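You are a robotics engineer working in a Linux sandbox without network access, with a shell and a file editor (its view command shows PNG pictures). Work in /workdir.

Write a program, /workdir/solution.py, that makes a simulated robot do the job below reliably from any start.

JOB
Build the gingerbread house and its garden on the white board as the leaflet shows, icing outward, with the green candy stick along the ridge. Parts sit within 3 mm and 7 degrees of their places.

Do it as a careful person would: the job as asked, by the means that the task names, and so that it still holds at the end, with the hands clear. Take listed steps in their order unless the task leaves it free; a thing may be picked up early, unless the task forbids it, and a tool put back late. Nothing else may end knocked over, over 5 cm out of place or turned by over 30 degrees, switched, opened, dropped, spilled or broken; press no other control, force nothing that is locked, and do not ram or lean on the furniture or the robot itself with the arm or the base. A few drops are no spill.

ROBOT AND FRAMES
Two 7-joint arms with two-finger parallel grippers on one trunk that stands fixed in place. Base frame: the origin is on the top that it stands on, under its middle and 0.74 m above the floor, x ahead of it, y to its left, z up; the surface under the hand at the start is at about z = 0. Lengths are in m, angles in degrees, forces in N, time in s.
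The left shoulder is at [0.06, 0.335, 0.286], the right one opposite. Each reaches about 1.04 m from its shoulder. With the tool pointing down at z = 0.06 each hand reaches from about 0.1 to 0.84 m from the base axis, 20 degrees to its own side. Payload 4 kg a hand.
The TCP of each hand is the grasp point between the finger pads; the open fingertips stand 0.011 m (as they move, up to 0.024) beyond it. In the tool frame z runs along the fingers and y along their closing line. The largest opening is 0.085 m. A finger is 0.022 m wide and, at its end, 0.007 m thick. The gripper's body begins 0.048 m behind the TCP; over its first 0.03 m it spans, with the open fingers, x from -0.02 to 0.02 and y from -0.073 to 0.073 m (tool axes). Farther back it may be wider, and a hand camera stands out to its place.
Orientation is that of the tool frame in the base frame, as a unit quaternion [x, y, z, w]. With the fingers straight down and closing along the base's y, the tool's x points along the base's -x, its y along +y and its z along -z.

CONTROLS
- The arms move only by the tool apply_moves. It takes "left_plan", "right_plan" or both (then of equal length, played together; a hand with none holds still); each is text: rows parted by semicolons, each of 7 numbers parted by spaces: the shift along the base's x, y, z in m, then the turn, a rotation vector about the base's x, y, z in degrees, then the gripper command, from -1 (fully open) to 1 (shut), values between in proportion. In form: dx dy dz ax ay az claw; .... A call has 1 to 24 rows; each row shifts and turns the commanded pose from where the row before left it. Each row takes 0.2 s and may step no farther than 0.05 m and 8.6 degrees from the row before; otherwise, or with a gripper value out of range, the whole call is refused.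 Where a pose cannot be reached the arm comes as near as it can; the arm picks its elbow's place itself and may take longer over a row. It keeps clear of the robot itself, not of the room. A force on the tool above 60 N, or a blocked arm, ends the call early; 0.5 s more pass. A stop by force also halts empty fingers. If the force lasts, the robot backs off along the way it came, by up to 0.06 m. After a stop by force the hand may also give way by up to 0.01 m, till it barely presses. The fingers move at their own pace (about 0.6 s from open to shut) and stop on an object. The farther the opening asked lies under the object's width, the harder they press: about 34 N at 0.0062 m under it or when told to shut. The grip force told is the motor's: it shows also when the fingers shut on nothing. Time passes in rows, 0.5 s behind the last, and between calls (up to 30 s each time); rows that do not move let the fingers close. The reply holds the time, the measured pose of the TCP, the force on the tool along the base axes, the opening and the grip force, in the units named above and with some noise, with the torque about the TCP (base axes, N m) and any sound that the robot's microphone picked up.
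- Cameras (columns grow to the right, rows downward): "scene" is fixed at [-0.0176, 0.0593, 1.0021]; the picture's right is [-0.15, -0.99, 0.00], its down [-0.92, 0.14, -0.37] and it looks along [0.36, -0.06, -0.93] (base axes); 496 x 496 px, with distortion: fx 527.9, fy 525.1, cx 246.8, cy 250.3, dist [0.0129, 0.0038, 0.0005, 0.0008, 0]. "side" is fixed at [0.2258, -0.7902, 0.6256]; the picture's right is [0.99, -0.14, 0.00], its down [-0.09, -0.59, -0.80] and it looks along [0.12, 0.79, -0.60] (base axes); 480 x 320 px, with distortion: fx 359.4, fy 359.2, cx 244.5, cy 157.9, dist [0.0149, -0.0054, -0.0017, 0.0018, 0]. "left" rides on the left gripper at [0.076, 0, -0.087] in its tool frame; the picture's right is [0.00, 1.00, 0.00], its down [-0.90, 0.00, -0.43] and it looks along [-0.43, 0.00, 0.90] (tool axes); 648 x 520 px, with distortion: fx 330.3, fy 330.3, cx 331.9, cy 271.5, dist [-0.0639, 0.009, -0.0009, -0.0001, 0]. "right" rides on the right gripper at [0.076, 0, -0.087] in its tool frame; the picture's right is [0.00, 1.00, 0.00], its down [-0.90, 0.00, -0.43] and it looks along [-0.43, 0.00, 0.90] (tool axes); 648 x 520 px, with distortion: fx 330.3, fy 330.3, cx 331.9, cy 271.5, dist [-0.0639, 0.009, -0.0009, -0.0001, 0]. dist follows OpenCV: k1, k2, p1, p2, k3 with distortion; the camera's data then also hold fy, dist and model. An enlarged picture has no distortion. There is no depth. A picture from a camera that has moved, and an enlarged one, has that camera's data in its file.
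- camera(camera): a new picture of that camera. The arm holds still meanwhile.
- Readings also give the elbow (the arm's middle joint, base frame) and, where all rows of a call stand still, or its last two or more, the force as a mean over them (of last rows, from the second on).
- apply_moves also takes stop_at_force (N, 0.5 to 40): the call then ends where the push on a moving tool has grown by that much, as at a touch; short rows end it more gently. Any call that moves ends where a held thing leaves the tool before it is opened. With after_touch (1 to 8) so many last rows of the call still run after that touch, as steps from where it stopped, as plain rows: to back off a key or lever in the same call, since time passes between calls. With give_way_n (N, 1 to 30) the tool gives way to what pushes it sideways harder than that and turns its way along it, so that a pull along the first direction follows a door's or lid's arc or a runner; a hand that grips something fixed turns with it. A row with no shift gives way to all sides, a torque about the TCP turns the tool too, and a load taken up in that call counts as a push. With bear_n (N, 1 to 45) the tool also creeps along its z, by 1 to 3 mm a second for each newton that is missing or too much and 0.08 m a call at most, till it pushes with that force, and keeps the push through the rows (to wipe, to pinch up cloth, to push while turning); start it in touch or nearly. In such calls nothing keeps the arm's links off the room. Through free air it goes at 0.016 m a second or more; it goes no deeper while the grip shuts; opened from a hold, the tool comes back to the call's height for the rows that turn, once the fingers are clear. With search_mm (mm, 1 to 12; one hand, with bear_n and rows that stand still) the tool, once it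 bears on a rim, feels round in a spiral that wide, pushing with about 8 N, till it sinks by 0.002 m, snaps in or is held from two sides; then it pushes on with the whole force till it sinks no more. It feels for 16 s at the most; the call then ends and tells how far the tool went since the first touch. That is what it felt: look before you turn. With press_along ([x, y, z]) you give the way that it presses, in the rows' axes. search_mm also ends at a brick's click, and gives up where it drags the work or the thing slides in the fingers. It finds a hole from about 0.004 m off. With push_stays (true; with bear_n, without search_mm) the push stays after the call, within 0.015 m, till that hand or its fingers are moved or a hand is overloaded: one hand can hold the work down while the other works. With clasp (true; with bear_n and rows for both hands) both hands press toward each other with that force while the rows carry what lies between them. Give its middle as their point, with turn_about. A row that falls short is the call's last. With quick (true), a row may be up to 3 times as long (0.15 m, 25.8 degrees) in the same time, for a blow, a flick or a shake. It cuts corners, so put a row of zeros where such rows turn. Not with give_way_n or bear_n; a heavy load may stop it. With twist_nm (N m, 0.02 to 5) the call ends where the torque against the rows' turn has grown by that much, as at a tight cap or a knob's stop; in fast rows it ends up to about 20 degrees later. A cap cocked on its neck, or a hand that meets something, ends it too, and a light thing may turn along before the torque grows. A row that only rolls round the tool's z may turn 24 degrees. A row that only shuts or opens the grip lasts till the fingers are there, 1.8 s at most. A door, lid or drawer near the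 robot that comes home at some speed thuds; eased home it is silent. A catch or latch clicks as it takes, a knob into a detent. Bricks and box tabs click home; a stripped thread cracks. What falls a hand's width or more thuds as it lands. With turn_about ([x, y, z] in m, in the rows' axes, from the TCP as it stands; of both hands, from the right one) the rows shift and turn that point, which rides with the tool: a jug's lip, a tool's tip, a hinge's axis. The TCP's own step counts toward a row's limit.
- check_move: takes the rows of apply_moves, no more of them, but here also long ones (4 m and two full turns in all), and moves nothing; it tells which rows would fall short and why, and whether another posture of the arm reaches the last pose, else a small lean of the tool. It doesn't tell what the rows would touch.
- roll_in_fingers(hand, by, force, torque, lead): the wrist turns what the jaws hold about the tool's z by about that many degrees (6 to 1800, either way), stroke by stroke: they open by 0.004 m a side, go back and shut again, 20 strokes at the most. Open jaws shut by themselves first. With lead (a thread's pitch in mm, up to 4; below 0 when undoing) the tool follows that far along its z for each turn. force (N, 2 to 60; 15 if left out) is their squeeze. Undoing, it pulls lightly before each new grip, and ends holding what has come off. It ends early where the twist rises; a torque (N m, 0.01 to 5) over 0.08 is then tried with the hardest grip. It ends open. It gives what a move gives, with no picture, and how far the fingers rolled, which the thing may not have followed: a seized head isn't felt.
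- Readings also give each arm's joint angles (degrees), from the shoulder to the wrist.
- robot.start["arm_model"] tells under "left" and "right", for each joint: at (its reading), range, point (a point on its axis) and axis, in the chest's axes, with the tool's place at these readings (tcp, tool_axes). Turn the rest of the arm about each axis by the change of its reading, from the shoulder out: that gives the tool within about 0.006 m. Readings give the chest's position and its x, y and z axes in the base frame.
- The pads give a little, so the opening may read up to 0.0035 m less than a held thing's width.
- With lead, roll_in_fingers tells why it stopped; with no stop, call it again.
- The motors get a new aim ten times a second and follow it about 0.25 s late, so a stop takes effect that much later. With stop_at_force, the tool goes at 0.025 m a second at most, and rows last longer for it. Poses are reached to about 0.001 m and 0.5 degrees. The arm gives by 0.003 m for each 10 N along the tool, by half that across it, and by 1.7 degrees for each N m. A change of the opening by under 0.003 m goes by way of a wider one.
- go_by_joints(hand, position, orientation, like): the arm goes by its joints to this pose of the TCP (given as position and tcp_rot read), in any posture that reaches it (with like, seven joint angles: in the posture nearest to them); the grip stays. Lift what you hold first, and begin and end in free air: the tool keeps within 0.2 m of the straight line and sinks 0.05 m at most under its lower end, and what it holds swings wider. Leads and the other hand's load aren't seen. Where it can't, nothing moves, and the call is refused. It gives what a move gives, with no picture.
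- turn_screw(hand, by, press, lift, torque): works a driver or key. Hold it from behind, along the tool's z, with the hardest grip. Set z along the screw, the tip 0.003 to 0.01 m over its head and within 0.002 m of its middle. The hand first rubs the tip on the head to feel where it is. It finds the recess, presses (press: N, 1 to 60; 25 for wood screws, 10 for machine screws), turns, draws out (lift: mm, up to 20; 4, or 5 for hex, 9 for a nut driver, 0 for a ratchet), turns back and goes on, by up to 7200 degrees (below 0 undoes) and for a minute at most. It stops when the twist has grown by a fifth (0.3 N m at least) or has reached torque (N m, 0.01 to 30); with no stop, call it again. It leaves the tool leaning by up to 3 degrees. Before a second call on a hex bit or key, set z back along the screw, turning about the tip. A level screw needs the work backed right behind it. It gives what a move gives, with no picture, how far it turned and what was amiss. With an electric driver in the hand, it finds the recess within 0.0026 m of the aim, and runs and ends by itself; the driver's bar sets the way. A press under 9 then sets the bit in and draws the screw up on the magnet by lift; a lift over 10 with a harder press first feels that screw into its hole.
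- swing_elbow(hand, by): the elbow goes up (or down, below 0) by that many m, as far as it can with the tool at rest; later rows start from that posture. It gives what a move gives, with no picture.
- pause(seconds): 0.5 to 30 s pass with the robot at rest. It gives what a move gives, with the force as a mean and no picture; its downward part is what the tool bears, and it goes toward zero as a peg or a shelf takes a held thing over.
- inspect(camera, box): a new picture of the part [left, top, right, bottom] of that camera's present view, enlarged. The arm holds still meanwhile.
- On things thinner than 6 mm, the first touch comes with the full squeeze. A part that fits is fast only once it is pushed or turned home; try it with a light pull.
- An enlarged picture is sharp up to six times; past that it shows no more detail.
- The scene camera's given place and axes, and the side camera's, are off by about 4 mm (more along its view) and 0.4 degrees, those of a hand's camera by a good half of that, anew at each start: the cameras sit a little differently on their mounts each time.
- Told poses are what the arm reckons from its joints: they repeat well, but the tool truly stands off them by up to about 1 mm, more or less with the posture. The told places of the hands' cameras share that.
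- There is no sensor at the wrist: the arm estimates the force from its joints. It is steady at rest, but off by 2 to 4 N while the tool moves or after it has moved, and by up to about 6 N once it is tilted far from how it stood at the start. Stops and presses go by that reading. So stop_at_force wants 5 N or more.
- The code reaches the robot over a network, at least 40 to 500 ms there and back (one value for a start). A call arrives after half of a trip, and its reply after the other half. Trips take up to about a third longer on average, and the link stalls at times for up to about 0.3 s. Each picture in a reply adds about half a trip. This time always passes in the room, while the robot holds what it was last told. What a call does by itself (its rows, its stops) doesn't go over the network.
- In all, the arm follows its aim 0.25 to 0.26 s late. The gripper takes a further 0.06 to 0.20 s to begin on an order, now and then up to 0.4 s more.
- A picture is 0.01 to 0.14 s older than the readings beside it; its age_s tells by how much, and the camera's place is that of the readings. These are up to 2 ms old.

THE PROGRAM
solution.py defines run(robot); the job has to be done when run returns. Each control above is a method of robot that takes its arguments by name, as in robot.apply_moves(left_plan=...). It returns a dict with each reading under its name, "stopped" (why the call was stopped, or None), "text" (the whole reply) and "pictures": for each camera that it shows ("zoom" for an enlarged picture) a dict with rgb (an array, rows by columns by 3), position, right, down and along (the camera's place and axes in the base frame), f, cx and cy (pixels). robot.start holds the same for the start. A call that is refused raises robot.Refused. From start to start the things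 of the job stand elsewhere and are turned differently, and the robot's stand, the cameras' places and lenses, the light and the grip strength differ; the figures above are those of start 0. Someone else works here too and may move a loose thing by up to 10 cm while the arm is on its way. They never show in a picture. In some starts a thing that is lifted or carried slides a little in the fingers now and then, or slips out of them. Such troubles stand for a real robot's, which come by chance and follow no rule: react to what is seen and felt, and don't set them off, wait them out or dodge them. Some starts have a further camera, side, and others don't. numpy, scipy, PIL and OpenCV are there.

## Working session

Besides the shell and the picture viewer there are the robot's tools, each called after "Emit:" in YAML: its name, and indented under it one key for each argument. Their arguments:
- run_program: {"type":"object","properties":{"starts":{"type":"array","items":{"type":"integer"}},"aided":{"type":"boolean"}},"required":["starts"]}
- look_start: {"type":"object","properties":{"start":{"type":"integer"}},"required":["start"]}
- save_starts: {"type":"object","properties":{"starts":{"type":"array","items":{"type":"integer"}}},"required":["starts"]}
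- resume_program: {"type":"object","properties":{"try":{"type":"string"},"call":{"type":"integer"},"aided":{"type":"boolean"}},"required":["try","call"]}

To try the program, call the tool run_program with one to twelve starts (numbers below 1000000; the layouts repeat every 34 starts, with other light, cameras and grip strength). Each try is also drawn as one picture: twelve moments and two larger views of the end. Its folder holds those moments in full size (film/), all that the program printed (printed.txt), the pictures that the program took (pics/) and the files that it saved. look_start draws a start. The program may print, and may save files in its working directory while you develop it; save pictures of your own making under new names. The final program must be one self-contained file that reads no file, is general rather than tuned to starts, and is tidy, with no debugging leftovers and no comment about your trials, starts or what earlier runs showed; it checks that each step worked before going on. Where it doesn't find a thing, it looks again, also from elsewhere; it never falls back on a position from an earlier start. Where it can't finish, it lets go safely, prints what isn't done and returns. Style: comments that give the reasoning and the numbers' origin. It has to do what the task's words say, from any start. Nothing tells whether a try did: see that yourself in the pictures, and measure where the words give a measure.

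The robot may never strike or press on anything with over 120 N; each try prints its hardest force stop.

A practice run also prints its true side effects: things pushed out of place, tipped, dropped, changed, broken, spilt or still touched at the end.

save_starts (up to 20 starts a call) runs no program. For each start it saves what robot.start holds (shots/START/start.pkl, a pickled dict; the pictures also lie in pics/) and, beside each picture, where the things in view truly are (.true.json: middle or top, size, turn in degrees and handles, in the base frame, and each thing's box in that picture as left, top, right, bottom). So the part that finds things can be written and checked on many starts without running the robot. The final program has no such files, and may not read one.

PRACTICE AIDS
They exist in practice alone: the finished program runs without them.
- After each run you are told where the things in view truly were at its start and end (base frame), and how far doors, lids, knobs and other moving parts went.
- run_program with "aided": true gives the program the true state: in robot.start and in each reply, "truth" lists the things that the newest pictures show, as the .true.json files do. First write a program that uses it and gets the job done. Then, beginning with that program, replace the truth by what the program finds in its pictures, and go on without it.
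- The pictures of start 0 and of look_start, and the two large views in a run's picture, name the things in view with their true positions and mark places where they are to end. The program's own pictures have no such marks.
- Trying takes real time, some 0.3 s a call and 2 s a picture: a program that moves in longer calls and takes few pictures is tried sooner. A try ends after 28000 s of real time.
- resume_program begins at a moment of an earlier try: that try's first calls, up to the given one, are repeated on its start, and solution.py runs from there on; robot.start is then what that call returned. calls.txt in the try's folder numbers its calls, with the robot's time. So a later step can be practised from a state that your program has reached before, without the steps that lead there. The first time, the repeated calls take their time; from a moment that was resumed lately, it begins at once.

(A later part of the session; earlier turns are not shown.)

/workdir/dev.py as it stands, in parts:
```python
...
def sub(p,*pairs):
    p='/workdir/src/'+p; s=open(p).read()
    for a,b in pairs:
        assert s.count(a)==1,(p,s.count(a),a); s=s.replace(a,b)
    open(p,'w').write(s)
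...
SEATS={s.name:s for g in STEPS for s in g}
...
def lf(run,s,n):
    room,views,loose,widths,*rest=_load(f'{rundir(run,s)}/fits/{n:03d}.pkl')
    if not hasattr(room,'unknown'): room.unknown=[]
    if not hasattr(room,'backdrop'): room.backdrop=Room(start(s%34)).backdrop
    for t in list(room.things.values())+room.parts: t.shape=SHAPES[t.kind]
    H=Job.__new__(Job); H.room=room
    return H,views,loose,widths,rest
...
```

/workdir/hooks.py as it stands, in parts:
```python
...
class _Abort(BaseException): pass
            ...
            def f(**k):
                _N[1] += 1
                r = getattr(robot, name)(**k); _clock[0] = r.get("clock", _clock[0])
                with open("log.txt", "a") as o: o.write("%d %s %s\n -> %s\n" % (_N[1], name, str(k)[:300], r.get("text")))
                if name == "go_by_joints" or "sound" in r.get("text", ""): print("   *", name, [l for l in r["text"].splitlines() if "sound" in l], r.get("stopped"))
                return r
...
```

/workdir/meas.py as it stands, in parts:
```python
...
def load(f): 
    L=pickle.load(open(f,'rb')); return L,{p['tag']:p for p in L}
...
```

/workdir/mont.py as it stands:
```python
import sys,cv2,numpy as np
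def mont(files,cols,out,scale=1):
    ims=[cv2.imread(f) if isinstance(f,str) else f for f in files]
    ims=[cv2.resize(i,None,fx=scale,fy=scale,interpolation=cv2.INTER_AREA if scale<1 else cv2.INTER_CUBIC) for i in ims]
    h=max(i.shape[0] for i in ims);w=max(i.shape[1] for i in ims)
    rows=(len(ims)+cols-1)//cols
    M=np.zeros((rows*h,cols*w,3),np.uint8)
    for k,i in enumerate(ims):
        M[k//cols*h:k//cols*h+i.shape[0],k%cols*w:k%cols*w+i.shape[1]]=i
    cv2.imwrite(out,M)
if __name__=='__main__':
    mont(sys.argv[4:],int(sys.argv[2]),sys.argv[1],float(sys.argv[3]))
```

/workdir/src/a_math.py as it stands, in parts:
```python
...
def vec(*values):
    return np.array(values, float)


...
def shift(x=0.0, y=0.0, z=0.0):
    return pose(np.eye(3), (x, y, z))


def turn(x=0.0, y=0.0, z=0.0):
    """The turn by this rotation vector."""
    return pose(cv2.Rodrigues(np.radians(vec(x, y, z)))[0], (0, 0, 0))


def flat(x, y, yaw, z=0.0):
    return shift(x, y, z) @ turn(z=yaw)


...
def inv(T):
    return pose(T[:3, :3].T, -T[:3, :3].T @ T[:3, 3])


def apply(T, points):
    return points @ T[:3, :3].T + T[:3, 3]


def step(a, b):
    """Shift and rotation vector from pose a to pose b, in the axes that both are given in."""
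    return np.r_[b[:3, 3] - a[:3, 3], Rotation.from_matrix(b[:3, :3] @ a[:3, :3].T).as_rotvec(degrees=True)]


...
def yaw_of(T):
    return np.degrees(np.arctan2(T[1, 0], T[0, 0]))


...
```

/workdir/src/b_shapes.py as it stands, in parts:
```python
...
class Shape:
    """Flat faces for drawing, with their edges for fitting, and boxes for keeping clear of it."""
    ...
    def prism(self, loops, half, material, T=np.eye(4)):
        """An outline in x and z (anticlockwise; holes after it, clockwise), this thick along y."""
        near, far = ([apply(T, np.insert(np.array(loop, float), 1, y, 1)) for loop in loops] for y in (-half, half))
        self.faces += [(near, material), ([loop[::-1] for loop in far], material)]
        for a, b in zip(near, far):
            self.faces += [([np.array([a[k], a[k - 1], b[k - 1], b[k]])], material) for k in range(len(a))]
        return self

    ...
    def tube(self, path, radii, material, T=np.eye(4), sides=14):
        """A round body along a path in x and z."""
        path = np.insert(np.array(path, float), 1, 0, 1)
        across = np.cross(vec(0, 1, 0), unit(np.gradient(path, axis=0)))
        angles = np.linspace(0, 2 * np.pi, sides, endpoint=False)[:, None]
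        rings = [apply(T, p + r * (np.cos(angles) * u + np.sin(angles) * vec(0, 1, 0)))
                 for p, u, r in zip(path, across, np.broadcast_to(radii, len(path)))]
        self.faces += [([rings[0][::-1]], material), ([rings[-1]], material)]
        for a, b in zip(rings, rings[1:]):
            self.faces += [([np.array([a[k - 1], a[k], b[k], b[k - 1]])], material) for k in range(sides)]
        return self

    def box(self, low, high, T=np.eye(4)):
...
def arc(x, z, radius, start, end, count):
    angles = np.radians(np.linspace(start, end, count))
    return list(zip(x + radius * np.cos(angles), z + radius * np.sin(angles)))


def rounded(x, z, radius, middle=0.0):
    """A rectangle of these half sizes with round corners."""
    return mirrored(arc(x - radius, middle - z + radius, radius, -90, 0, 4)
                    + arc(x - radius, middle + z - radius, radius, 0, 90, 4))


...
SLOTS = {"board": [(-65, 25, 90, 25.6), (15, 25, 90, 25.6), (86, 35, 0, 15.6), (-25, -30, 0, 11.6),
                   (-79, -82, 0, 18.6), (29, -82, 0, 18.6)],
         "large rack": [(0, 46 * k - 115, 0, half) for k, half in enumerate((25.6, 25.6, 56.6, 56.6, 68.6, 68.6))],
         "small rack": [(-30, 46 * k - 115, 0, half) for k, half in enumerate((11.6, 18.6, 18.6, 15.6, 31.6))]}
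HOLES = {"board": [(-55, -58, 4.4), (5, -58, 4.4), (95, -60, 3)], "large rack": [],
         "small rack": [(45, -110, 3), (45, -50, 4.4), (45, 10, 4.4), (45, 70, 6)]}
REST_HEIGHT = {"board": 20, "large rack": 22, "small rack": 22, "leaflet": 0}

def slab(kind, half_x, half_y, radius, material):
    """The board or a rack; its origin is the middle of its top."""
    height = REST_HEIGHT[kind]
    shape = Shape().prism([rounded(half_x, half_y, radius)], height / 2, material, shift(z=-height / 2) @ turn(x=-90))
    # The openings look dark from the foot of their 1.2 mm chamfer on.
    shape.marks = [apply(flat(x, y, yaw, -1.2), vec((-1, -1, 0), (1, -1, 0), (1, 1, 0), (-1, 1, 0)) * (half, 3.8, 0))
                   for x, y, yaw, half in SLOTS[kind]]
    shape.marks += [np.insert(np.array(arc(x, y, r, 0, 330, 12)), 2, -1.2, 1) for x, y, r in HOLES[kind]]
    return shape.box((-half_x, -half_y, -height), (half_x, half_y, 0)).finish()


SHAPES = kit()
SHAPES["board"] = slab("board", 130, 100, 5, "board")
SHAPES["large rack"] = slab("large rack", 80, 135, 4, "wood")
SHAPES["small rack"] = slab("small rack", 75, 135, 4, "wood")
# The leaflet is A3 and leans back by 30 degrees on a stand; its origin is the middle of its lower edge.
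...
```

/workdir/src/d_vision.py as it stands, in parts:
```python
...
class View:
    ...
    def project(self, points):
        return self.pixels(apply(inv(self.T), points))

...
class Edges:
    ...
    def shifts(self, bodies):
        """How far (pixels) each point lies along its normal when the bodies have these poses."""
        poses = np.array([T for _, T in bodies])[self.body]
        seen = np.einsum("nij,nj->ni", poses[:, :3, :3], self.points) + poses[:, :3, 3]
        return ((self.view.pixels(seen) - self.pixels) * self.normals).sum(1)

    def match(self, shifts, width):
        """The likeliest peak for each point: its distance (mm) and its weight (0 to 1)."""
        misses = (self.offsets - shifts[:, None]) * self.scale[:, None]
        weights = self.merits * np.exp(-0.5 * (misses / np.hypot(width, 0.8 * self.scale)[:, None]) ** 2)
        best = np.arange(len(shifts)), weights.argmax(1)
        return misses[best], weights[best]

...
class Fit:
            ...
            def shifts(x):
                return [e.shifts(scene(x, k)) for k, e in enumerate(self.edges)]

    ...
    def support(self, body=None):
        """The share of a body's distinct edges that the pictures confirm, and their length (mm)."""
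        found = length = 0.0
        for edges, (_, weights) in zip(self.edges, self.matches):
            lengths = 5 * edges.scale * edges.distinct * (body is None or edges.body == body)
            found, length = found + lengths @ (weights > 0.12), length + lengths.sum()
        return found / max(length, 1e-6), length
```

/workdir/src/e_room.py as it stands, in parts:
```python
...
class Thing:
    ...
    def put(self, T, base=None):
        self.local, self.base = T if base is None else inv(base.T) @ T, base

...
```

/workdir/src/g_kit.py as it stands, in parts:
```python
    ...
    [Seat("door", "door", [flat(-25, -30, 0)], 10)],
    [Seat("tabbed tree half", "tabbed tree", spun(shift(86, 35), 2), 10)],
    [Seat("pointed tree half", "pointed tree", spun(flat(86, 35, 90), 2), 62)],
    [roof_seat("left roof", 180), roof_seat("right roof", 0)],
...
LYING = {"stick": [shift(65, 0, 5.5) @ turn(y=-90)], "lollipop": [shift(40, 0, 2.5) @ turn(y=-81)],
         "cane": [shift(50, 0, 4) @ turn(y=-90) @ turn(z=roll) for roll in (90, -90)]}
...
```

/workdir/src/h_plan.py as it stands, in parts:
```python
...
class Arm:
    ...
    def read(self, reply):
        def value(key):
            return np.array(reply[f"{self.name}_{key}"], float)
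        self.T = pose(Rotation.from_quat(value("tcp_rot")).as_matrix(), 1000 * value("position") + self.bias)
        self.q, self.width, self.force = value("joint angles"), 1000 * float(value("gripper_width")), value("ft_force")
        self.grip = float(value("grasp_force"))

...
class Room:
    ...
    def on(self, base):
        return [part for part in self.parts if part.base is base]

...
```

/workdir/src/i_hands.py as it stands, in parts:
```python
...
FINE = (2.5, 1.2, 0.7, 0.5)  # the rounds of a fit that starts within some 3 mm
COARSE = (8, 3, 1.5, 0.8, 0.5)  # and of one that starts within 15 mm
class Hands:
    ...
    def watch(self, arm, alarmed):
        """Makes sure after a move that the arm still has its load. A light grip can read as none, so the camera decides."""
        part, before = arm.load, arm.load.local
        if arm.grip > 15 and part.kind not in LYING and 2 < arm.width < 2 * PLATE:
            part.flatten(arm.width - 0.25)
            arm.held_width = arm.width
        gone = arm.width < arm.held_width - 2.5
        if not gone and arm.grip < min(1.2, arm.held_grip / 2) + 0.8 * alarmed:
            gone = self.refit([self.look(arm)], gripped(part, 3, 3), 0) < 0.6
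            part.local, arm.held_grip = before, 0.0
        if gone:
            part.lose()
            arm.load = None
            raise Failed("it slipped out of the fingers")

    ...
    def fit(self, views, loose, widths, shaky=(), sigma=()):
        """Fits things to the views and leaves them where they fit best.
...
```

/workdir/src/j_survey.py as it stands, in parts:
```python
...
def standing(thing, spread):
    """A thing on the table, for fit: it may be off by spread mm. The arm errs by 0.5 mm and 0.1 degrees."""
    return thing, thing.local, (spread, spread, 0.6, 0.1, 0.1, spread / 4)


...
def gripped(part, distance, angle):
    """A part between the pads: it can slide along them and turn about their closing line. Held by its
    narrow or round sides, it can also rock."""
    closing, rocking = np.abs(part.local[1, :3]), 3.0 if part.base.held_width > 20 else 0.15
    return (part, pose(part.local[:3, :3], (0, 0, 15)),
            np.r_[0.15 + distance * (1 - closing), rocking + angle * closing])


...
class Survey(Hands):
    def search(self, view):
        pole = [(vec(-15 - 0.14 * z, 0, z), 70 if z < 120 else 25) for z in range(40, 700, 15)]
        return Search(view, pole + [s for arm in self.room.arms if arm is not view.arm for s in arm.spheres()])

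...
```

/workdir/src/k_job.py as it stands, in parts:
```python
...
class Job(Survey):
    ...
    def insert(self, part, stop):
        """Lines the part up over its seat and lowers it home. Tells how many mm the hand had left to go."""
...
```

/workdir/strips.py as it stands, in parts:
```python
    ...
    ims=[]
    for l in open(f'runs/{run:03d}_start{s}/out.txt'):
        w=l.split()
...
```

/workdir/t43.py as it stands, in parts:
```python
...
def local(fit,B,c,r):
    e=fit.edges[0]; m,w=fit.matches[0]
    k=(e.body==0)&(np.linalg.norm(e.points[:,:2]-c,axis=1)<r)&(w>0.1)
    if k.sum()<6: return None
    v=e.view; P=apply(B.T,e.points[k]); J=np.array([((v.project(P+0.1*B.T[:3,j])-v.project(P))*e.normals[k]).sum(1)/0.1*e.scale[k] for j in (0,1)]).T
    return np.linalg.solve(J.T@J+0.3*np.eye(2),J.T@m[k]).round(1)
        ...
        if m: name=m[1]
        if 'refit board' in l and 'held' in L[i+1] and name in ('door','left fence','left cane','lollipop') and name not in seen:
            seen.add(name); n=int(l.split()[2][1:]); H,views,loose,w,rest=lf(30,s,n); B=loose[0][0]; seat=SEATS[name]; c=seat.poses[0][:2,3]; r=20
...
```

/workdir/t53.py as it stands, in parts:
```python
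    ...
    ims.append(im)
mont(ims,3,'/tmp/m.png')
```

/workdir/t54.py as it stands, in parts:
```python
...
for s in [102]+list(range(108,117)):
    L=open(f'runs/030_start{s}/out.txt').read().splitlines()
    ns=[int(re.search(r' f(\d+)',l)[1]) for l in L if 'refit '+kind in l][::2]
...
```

```bash
cd /workdir && export OMP_NUM_THREADS=1 && cat > t55.py <<'E'
from dev import *
import re
ims=[]
def quiet(*a,**k): pass
print=quiet
def crop(H,v,pt,half=(45,30),k=5):
    b=H.room.things['board']; c=v.project(apply(b.T,vec(*pt))).round().astype(int)
    x0,y0=max(c[0]-half[0],0),max(c[1]-half[1],0)
    im=cv2.resize(v.rgb[y0:y0+2*half[1],x0:x0+2*half[0],::-1].astype(np.uint8),None,fx=k,fy=k,interpolation=cv2.INTER_CUBIC)
    for m in b.shape.marks+[b.shape.corners]:
        for p in m:
            q=(v.project(apply(b.T,p))-(x0,y0)+.5)*k
            cv2.circle(im,tuple(q.astype(int)),2,(0,255,0),-1)
    return im
for s in (115,111,112,108):
    L=open(f'runs/030_start{s}/out.txt').read().splitlines()
    i=max(i for i,l in enumerate(L) if 'plan door ' in l and 'gable' not in l)
    n=next(int(re.search(r' f(\d+)',l)[1]) for l in L[i:] if 'refit board' in l)
    H,views,*_=lf(30,s,n); b=H.room.things['board']; v=views[0]
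    H.fit(views,[standing(b,3)],COARSE)
    for p in H.room.on(b): p.put(p.T)
    H.fit(views,[standing(b,1)],FINE[1:])
    ims+=[crop(H,v,p) for p in ((-25,-30,0),(-55,-68,0),(-125,-97,-8))]
mont(ims,3,'/tmp/m.png')
E
python t55.py
```

```text
Traceback (most recent call last):
  File "/workdir/t55.py", line 23, in <module>
    ims+=[crop(H,v,p) for p in ((-25,-30,0),(-55,-68,0),(-125,-97,-8))]
          ~~~~^^^^^^^
  File "/workdir/t55.py", line 9, in crop
    im=cv2.resize(v.rgb[y0:y0+2*half[1],x0:x0+2*half[0],::-1].astype(np.uint8),None,fx=k,fy=k,interpolation=cv2.INTER_CUBIC)
cv2.error: OpenCV(4.12.0) /io/opencv/modules/imgproc/src/resize.cpp:4208: error: (-215:Assertion failed) !ssize.empty() in function 'resize'
```

View /tmp/m.png

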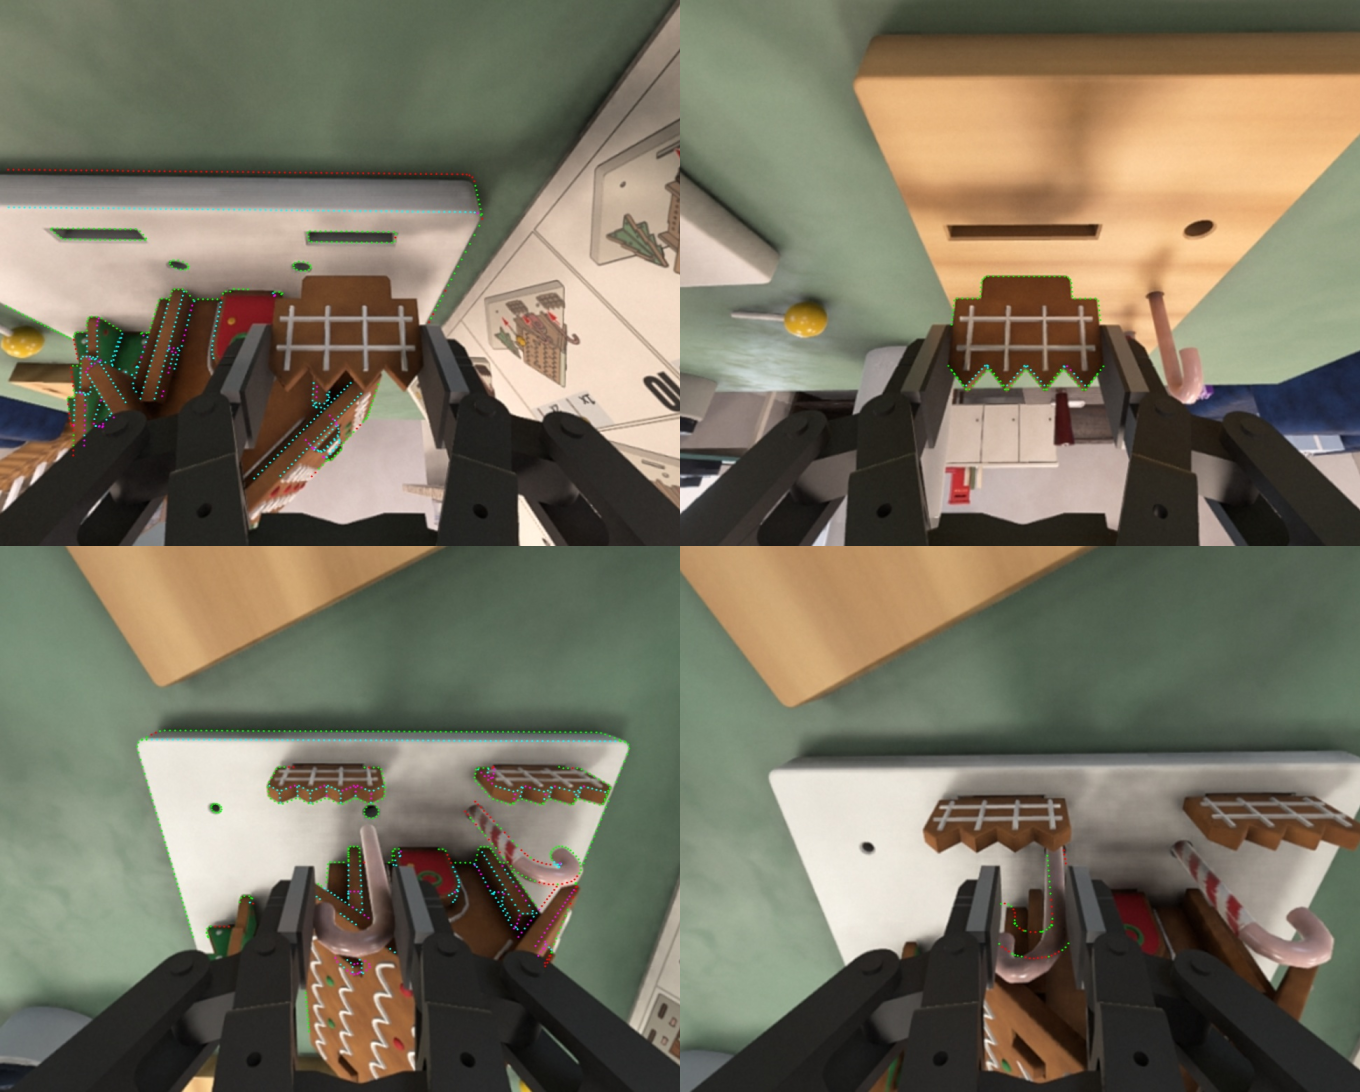

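```bash
cd /workdir && export OMP_NUM_THREADS=1 && sed -i 's/x0,y0=max(c\[0\]-half\[0\],0),max(c\[1\]-half\[1\],0)/x0,y0=np.clip(c-half,0,(550,450))/; s/max(i for i,l in enumerate(L) if .plan door . in l and .gable. not in l)/max(i for i,l in enumerate(L) if "plan door " in l and "gable" not in l and l.count("leave")==1)/; s/(115,111,112,108)/(115,111,108)/' t55.py && python t55.py && echo ok
```

```text
ok
```

View /tmp/m.png

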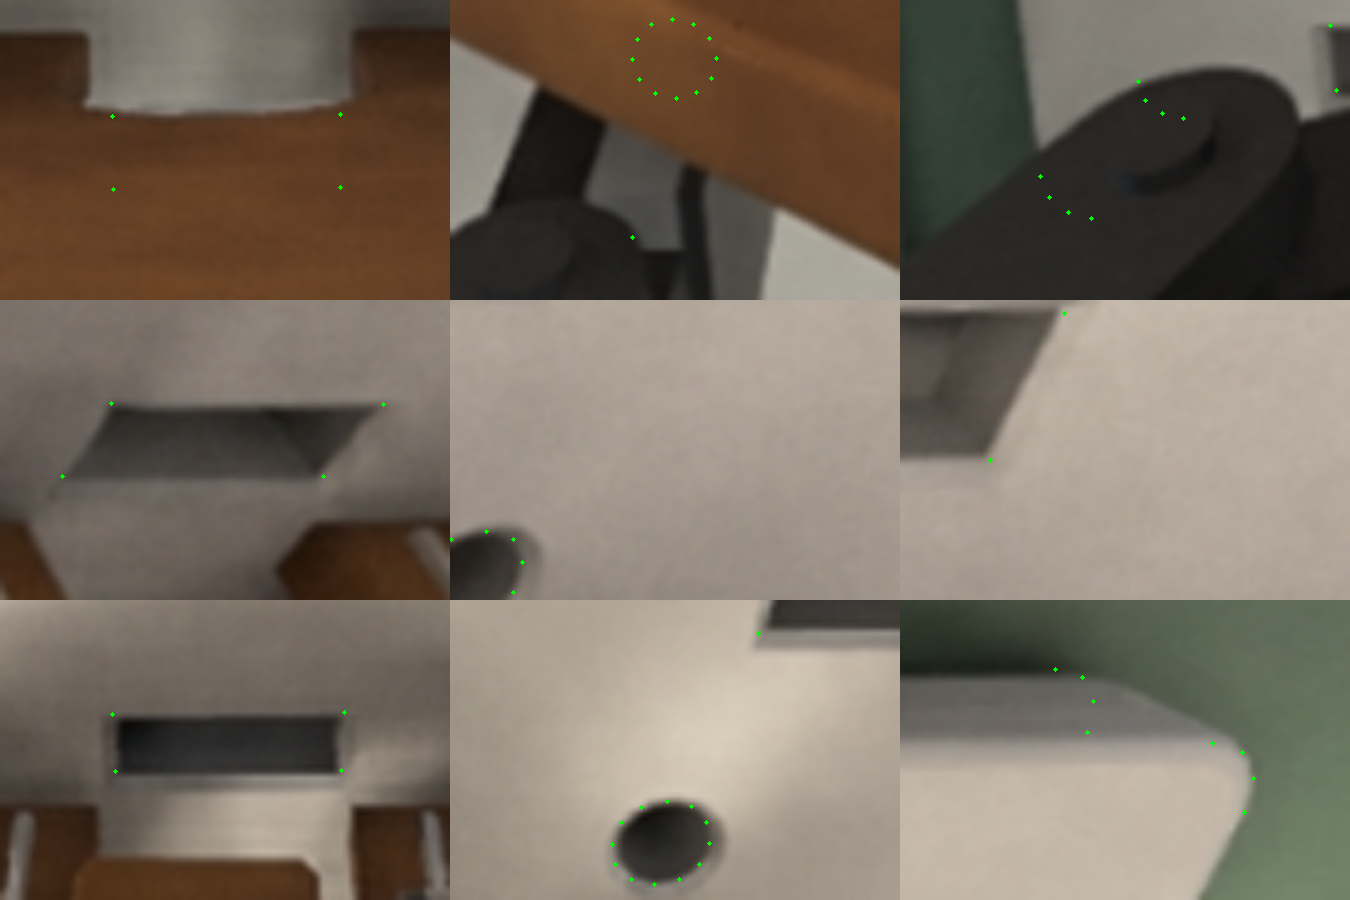

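```bash
cd /workdir && export OMP_NUM_THREADS=1 && cp -r src bak/src_6 && python - <<'E'
from dev import sub
sub('b_shapes.py',('''        self.faces += [([rings[0][::-1]], material), ([rings[-1]], material)]
        for a, b in zip(rings, rings[1:]):
            self.faces += [([np.array([a[k - 1], a[k], b[k], b[k - 1]])], material) for k in range(sides)]
        return self
''','''        return self.loft(rings, material)

    def loft(self, rings, material):
        """A skin over a row of rings, which run anticlockwise as seen from the last one."""
        self.faces += [([rings[0][::-1]], material), ([rings[-1]], material)]
        for a, b in zip(rings, rings[1:]):
            self.faces += [([np.array([a[k - 1], a[k], b[k], b[k - 1]])], material) for k in range(len(a))]
        return self
'''),
('''def slab(kind, half_x, half_y, radius, material):
    """The board or a rack; its origin is the middle of its top."""
    height = REST_HEIGHT[kind]
    shape = Shape().prism([rounded(half_x, half_y, radius)], height / 2, material, shift(z=-height / 2) @ turn(x=-90))
''','''def slab(kind, half_x, half_y, radius, fillet, material):
    """The board or a rack, with its corners and edges rounded; its origin is the middle of its top."""
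    height = REST_HEIGHT[kind]
    profile = arc(-fillet, fillet - height, fillet, -90, 0, 4) + arc(-fillet, -fillet, fillet, 0, 90, 4)
    shape = Shape().loft([np.insert(rounded(half_x + out, half_y + out, radius + out), 2, z, 1) for out, z in profile], material)
'''),
('130, 100, 5, "board")','130, 100, 5, 3, "board")'),('80, 135, 4, "wood")','80, 135, 4, 1, "wood")'),('75, 135, 4, "wood")','75, 135, 4, 1, "wood")'))
E
cat > t56.py <<'E'
from dev import *
import builtins,re
P=builtins.print
def quiet(*a,**k): pass
print=quiet
kind=sys.argv[1]; hx,hy,mat={'board':(130,100,'board'),'small rack':(75,135,'wood'),'large rack':(80,135,'wood')}[kind]
data=[]
for s in [102]+list(range(108,117)):
    L=open(f'runs/030_start{s}/out.txt').read().splitlines()
    for n in [int(re.search(r' f(\d+)',l)[1]) for l in L if 'refit '+kind in l][::5 if kind=='board' else 3]:
        H,views,loose,widths,rest=lf(30,s,n); b=H.room.things[kind]
        H.fit(views,[standing(b,3)],COARSE)
        for p in H.room.on(b): p.put(p.T)
        T=b.T; data.append((H,views,b,flat(*T[:2,3],yaw_of(T),REST_HEIGHT[kind])))
for r,dx,dy in eval(sys.argv[2]):
    sh=slab(kind,hx+dx,hy+dy,max(5,r+.5),r,mat); out=[]
    for H,views,b,T in data:
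        b.shape=sh; b.put(T)
        f=H.fit(views,[(b,T,(2,2,2,.3,.3,.5))],FINE); e=f.edges[0]; m,w=e.match(e.shifts([(b.shape,inv(views[0].T)@b.T)]),1.0)
        mark=np.abs(e.points[:,2]+1.2)<1e-6; ok=w>.12
        out.append((b.T[2,3],np.sqrt(np.mean(m[ok&mark]**2)),np.sqrt(np.mean(m[ok&~mark]**2)),f.support()[0],np.linalg.norm(f.x[3:5])))
    out=np.array(out); P(kind,r,dx,dy,'z %.2f±%.2f marks %.3f rim %.3f support %.3f min %.2f tilt %.2f'%(out[:,0].mean(),out[:,0].std(),*np.nanmean(out[:,1:4],0),out[:,3].min(),out[:,4].mean()),len(out))
E
(python t56.py board "[(.1,0,0),(2,0,0),(3,0,0),(4,0,0),(5,0,0)]" > /tmp/o1 2>&1 &  python t56.py board "[(2,.5,.5),(3,.5,.5),(4,.5,.5),(3,1,1),(4,1,1)]" > /tmp/o2 2>&1; wait); cat /tmp/o1 /tmp/o2 | grep -v Warn
```

```text
  return _methods._mean(a, axis=axis, dtype=dtype,
  ret = ret.dtype.type(ret / rcount)
board 0.1 0 0 z 18.93±0.64 marks 0.467 rim 0.171 support 0.990 min 0.81 tilt 0.24 57
board 2 0 0 z 19.97±0.61 marks 0.389 rim 0.132 support 0.994 min 0.96 tilt 0.21 57
board 3 0 0 z 20.50±0.64 marks 0.456 rim 0.156 support 0.992 min 0.96 tilt 0.26 57
board 4 0 0 z 21.05±0.71 marks 0.570 rim 0.193 support 0.990 min 0.96 tilt 0.32 57
board 5 0 0 z 21.57±0.89 marks 0.702 rim 0.210 support 0.975 min 0.87 tilt 0.39 57
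  return _methods._mean(a, axis=axis, dtype=dtype,
  ret = ret.dtype.type(ret / rcount)
board 2 0.5 0.5 z 19.17±0.67 marks 0.409 rim 0.135 support 0.994 min 0.92 tilt 0.24 57
board 3 0.5 0.5 z 19.71±0.67 marks 0.402 rim 0.148 support 0.994 min 0.96 tilt 0.26 57
board 4 0.5 0.5 z 20.24±0.70 marks 0.467 rim 0.190 support 0.992 min 0.96 tilt 0.31 57
board 3 1 1 z 18.90±0.77 marks 0.460 rim 0.147 support 0.990 min 0.87 tilt 0.29 57
board 4 1 1 z 19.45±0.77 marks 0.449 rim 0.184 support 0.993 min 0.96 tilt 0.31 57
```

```bash
cd /workdir && export OMP_NUM_THREADS=1 && (python t56.py "small rack" "[(.1,0,0),(1,0,0),(1.5,0,0),(2,0,0),(3,0,0)]" > /tmp/o1 2>&1 &  python t56.py "large rack" "[(.1,0,0),(1,0,0),(1.5,0,0),(2,0,0),(3,0,0)]" > /tmp/o2 2>&1; wait); cat /tmp/o1 /tmp/o2 | grep "rack"
```

```text
small rack 0.1 0 0 z 21.70±1.13 marks 0.479 rim 0.144 support 0.998 min 0.97 tilt 0.24 30
small rack 1 0 0 z 22.22±1.07 marks 0.497 rim 0.125 support 0.998 min 0.98 tilt 0.26 30
small rack 1.5 0 0 z 22.49±1.04 marks 0.534 rim 0.131 support 0.997 min 0.98 tilt 0.30 30
small rack 2 0 0 z 22.78±1.04 marks 0.589 rim 0.151 support 0.996 min 0.96 tilt 0.35 30
small rack 3 0 0 z 23.43±1.00 marks 0.720 rim 0.209 support 0.983 min 0.93 tilt 0.40 30
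large rack 0.1 0 0 z 21.67±0.62 marks 0.599 rim 0.169 support 0.984 min 0.93 tilt 0.29 24
large rack 1 0 0 z 22.24±0.61 marks 0.638 rim 0.167 support 0.981 min 0.93 tilt 0.33 24
large rack 1.5 0 0 z 22.54±0.61 marks 0.649 rim 0.178 support 0.975 min 0.92 tilt 0.35 24
large rack 2 0 0 z 22.83±0.63 marks 0.640 rim 0.203 support 0.972 min 0.91 tilt 0.39 24
large rack 3 0 0 z 23.47±0.67 marks 0.680 rim 0.265 support 0.963 min 0.86 tilt 0.43 24
```

```bash
cd /workdir && export OMP_NUM_THREADS=1 && python - <<'E'
from dev import sub
sub('b_shapes.py',('130, 100, 5, 3, "board")','130, 100, 5, 2, "board")'))
E
cat > t57.py <<'E'
from dev import *
import builtins,re
P=builtins.print
def quiet(*a,**k): pass
print=quiet
kind='board'; acc={}; parts={}
for s in eval(sys.argv[1]):
    L=open(f'runs/030_start{s}/out.txt').read().splitlines()
    for n in [int(re.search(r' f(\d+)',l)[1]) for l in L if 'refit '+kind in l]:
        H,views,loose,widths,rest=lf(30,s,n); b=H.room.things[kind]; v=views[0]
        H.fit(views,[standing(b,3)],COARSE); on=H.room.on(b); loc=[p.local for p in on]
        for p in on: p.put(p.T)
        f=H.fit(views,[standing(b,1)],FINE[1:]); e=f.edges[0]; m,w=e.match(e.shifts([(b.shape,inv(v.T)@b.T)]),1.0)
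        for c in SLOTS[kind]+HOLES[kind]:
            R=c[2]+.1 if len(c)==3 else c[3]+2
            k=(np.abs(e.points[:,2]+1.2)<1e-6)&(np.linalg.norm(e.points[:,:2]-c[:2],axis=1)<R)&(w>.12)
            if k.sum()<8: continue
            J=np.array([((v.project(apply(b.T,e.points[k]+d))-v.project(apply(b.T,e.points[k])))*e.normals[k]).sum(1)*e.scale[k] for d in np.eye(3)[:2]]).T
            if np.linalg.eigvalsh(J.T@J)[0]>1: acc.setdefault(c,[]).append(np.linalg.lstsq(J,m[k],rcond=None)[0])
        for p,T in zip(on,loc): p.local,p.base=T,b
        for p in on:
            if p.done and p.kind not in LYING:
                T=p.local; f=H.fit(views,[(p,T@shift(*p.shape.middle),(1,1,.3,1,1,1))],FINE[1:])
                if f.of[p][1]>120 and f.of[p][0]>.9: parts.setdefault(p.seat.name,[]).append(step(T@shift(*p.shape.middle),p.local@shift(*p.shape.middle)))
                p.local=T
pickle.dump((acc,parts),open(sys.argv[2],'wb'))
E
(python t57.py "[102,108,109,110,111]" /tmp/p1 & python t57.py "[112,113,114,115,116]" /tmp/p2; wait); python - <<'E'
import pickle,numpy as np
np.set_printoptions(precision=2,suppress=True)
A,B=[pickle.load(open(f'/tmp/p{i}','rb')) for i in (1,2)]
for a,b in zip(A,B):
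    for k in a:
        x=np.array(a[k]+b.get(k,[])); print(k,len(x),x.mean(0),x.std(0))
E
```

```text
(15, 25, 90, 25.6) 24 [-0.01  0.01] [0.18 0.41]
(86, 35, 0, 15.6) 98 [-0.94 -0.14] [0.31 0.25]
(-25, -30, 0, 11.6) 101 [0.04 0.26] [0.2  0.23]
(29, -82, 0, 18.6) 152 [-0.05 -0.01] [0.21 0.27]
(95, -60, 3) 160 [-0.   -0.05] [0.19 0.2 ]
(-79, -82, 0, 18.6) 117 [ 0.15 -0.06] [0.2  0.29]
(5, -58, 4.4) 144 [ 0.06 -0.19] [0.2  0.25]
(-55, -58, 4.4) 121 [ 0.   -0.16] [0.19 0.2 ]
(-65, 25, 90, 25.6) 2 [ 0.53 -0.95] [0.05 0.  ]
left wall 72 [ 0.07  0.12 -0.27  0.2   0.67 -0.  ] [0.37 0.42 0.17 0.44 0.49 0.35]
right wall 61 [ 0.    0.21 -0.18  0.33 -0.31 -0.03] [0.3  0.39 0.12 0.6  0.56 0.35]
window gable 59 [ 0.14  0.06 -0.09  0.23  0.06  0.06] [0.6  0.34 0.14 0.36 0.33 0.25]
door gable 61 [-0.07  0.56 -0.13 -0.2   0.1  -0.03] [0.54 0.74 0.14 0.35 0.25 0.33]
left roof 42 [ 0.12  0.5  -0.23  0.12 -0.21 -0.16] [0.31 0.61 0.28 0.18 0.35 0.22]
right roof 50 [-0.16  0.7  -0.17  0.15  0.08 -0.19] [0.44 0.68 0.41 0.39 0.57 0.27]
right fence 37 [-0.06 -0.18 -0.21  0.35  0.24  0.1 ] [0.39 0.61 0.11 0.77 0.34 0.56]
left fence 35 [ 0.16 -0.1  -0.17  0.55 -0.2  -0.39] [0.43 0.58 0.13 0.89 0.33 0.43]
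pointed tree half 10 [-0.56  0.03 -0.03  0.15  0.19 -0.21] [0.21 0.61 0.07 0.39 0.71 0.8 ]
tabbed tree half 6 [-0.69 -0.05 -0.04 -0.46  0.25 -0.36] [0.18 0.66 0.1  0.32 0.31 0.22]
```

```bash
cd /workdir && export OMP_NUM_THREADS=1 && sed -i 's/(86, 35, 0, 15.6)/(85, 35, 0, 15.6)/' src/b_shapes.py && sed -i 's/shift(86, 35)/shift(85, 35)/; s/flat(86, 35, 90)/flat(85, 35, 90)/' src/g_kit.py && cat > t58.py <<'E'
from dev import *
import builtins,re
P=builtins.print
def quiet(*a,**k): pass
print=quiet
pat=sys.argv[1]
for run,ss in ((29,range(100,108)),(30,[102]+list(range(108,117)))):
  for s in ss:
    L=open(f'runs/{run:03d}_start{s}/out.txt').read().splitlines(); name=None
    for i,l in enumerate(L):
        m=re.search(r"plan ([a-z ]+) [\d.]+ (\[.*\)\]) (.*)",l)
        if m: name=m[1]; g=m[3]
        if name and re.fullmatch(pat,name) and re.search(r'f\d+  in ',l):
            n=int(re.search(r' f(\d+)',l)[1])
            H,views,loose,widths,rest=lf(run,s,n); v=views[0]; part=loose[0][0]; b=H.room.things['board']
            if not part.base or not hasattr(part.base,'held_width'): continue
            if np.linalg.norm(apply(inv(b.T),part.T[:3,3])[:2]-SEATS[name].poses[0][:2,3])>12: continue
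            T0=b.T
            for p in H.room.on(b): p.put(p.T)
            H.fit(views,[standing(b,3)],COARSE)
            foot=vec(0,0,part.shape.corners[:,2].min())
            db=apply(inv(b.T),apply(T0,SEATS[name].poses[0][:3,3]))-SEATS[name].poses[0][:3,3]
            before=part.local; f0=apply(part.T,foot); out=[]
            for d,a in ((0.3,4),(1,2.5),(3,4)):
                part.local=before
                f=H.fit(views,[gripped(part,d,a)],(4,2.5,1.2,.7,.5))
                out.append('%s %.2f'%(((apply(part.T,foot)-f0)@b.T[:3,:3]).round(1),f.of[part][0]))
            P(run,s,n,name,'aim',db.round(1),*out,'|',l.split('in ')[1].split()[0],'S' if 'search' in L[i-1] else '',(v.T[:3,2]@b.T[:3,:3]).round(1))
E
python t58.py "(left|right) cane|lollipop"
```

```text
29 102 124 left cane aim [ 0.4 -0.6 -1.3] [-1.7  1.8 -0.4] 0.84 [-0.2  4.6 -0.4] 0.85 [-0.6  4.7 -1. ] 0.84 | 15.1  [ 0.  -0.2 -1. ]
29 102 134 left cane aim [ 0.4 -0.4 -1.2] [ 0.2  2.5 -0.1] 0.82 [ 1.   3.2 -0.3] 0.88 [ 2. 12.  0.] 0.90 | 16.5  [-0.  -0.2 -1. ]
29 102 144 left cane aim [ 0.4 -0.5 -1.3] [1.8 2.3 0.3] 0.83 [ 0.2  3.3 -0.3] 0.85 [ 1.1 10.1 -0.4] 0.86 | 16.2  [ 0.  -0.2 -1. ]
29 102 154 left cane aim [ 0.4 -0.3 -1.2] [-0.2  2.2 -0.1] 0.82 [-0.4  3.6 -0.4] 0.79 [ 1.   7.  -0.5] 0.83 | 15.7  [-0.  -0.2 -1. ]
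29 102 164 left cane aim [ 0.4 -0.3 -1.2] [1.9 2.  0.3] 0.84 [2.  4.9 0.1] 0.88 [ 0.8  5.4 -1.1] 0.93 | 16.0  [-0.  -0.2 -1. ]
30 102 99 left cane aim [ 0.   0.5 -1. ] [-1.4  2.4 -0.3] 0.84 [-0.7  4.1 -0.3] 0.84 [ 0.6 11.4  0.5] 0.89 | 1.5  [ 0.  -0.2 -1. ]
30 102 110 left cane aim [ 0.2  0.6 -0.9] [-4.4  0.9 -0.4] 0.92 [-4.5  0.9 -0.4] 0.93 [-4.5  0.8 -0.2] 0.92 | 2.0  [-0.   0.5 -0.9]
30 102 117 right cane aim [-0.1  0.6 -1.1] [ 0.4  0.5 -0. ] 0.86 [ 0.3  0.6 -0.2] 0.86 [ 0.2  0.9 -0.8] 0.85 | 1.7  [-0.   0.5 -0.9]
30 102 127 lollipop aim [ 0.8  0.1 -0.2] [ 4.4 -1.8  0. ] 0.86 [ 3.1 -0.6 -0.2] 0.90 [ 1.3  1.8 -0.7] 0.89 | 9.9 S [-0.7  0.4 -0.5]
30 102 133 lollipop aim [1.3 0.2 0. ] [-1.2  0.1  0. ] 0.68 [-1.2  2.  -0.6] 0.80 [ 1.8 -0.  -1.4] 0.94 | 1.2  [-0.7  0.4 -0.6]
30 108 106 left cane aim [ 0.4  0.5 -0.4] [-1.9  1.7 -0.3] 0.92 [-3.7  4.7 -0.6] 0.91 [-3.9  5.9 -1.1] 0.94 | 1.0  [-0.  -0.4 -0.9]
30 108 113 right cane aim [ 0.1  0.6 -0.9] [-0.4 -8.3 -0.5] 0.85 [-0.4 -8.2 -0.7] 0.85 [-0.4 -8.  -1.2] 0.84 | 1.8  [ 0.   0.5 -0.9]
30 108 127 lollipop aim [-0.4  0.8 -0. ] [ 0.1 -0.   0.4] 0.96 [-0.5 -0.8 -0.3] 0.99 [-0.8 -1.2 -0.9] 0.99 | 1.7  [-0.5 -0.8 -0.4]
30 108 136 lollipop aim [-0.4  0.6 -0.3] [-1.6 -0.3 -0.3] 1.00 [-1.7 -0.8 -0.7] 1.00 [-1.7 -1.2 -1.2] 0.99 | 2.2  [-0.  -0.8 -0.6]
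30 111 121 left cane aim [ 0.1  1.  -0.6] [-0.5  1.4  0. ] 0.90 [-0.5  1.5  0. ] 0.88 [-0.4  1.6 -0.2] 0.90 | 1.5  [ 0.   0.8 -0.6]
30 111 128 right cane aim [-0.1  0.5 -1. ] [ 0.8  0.  -0.4] 0.83 [ 0.8  0.2 -0.7] 0.82 [ 0.7  0.5 -1.3] 0.82 | 2.3  [ 0.   0.5 -0.9]
30 111 142 lollipop aim [ 0.1  0.9 -0. ] [ 6.  -3.2 -0.4] 0.88 [ 2.8 -1.6 -1.3] 0.88 [ 1.5 -1.3 -3.5] 0.94 | 2.3  [-0.3  0.2 -0.9]
30 112 131 left cane aim [ 0.2  0.  -1.1] [1.2 3.1 0.1] 0.84 [ 0.3  4.4 -0.5] 0.83 [ 0.3 11.2  0. ] 0.88 | 1.6  [ 0.  -0.2 -1. ]
30 112 142 right cane aim [-0.1  0.5 -1.2] [-1.   1.3  0.4] 0.86 [-1.   1.5  0. ] 0.86 [-1.1  1.9 -1.1] 0.85 | 2.2  [ 0.   0.5 -0.9]
30 112 153 right cane aim [-0.2  0.5 -1.1] [ 1.2 -0.8 -0.1] 0.84 [ 1.2 -0.6 -0.2] 0.85 [ 1.2 -0.5 -0.5] 0.84 | -1.8 S [-0.   0.5 -0.9]
30 115 129 left cane aim [-0.1  0.1 -0.8] [-1.3 -1.3 -0.3] 0.89 [-1.3 -1.3 -0.8] 0.88 [-1.3 -1.2 -2. ] 0.87 | 0.9  [ 0.   0.3 -0.9]
30 115 140 right cane aim [-0.6  0.4 -0.1] [ 1.   0.3 -0.4] 0.86 [ 0.9  0.2 -0.5] 0.85 [ 0.9  0.5 -0.9] 0.86 | 1.2  [ 0.   0.6 -0.8]
30 115 150 lollipop aim [-0.7 -0.8  0.1] [-2.9 -6.7 -0.1] 0.73 [-0.3 -3.4 -0.5] 0.75 [-0.6 -3.8 -0.6] 0.73 | -0.8 S [-0.1  0.9 -0.5]
```

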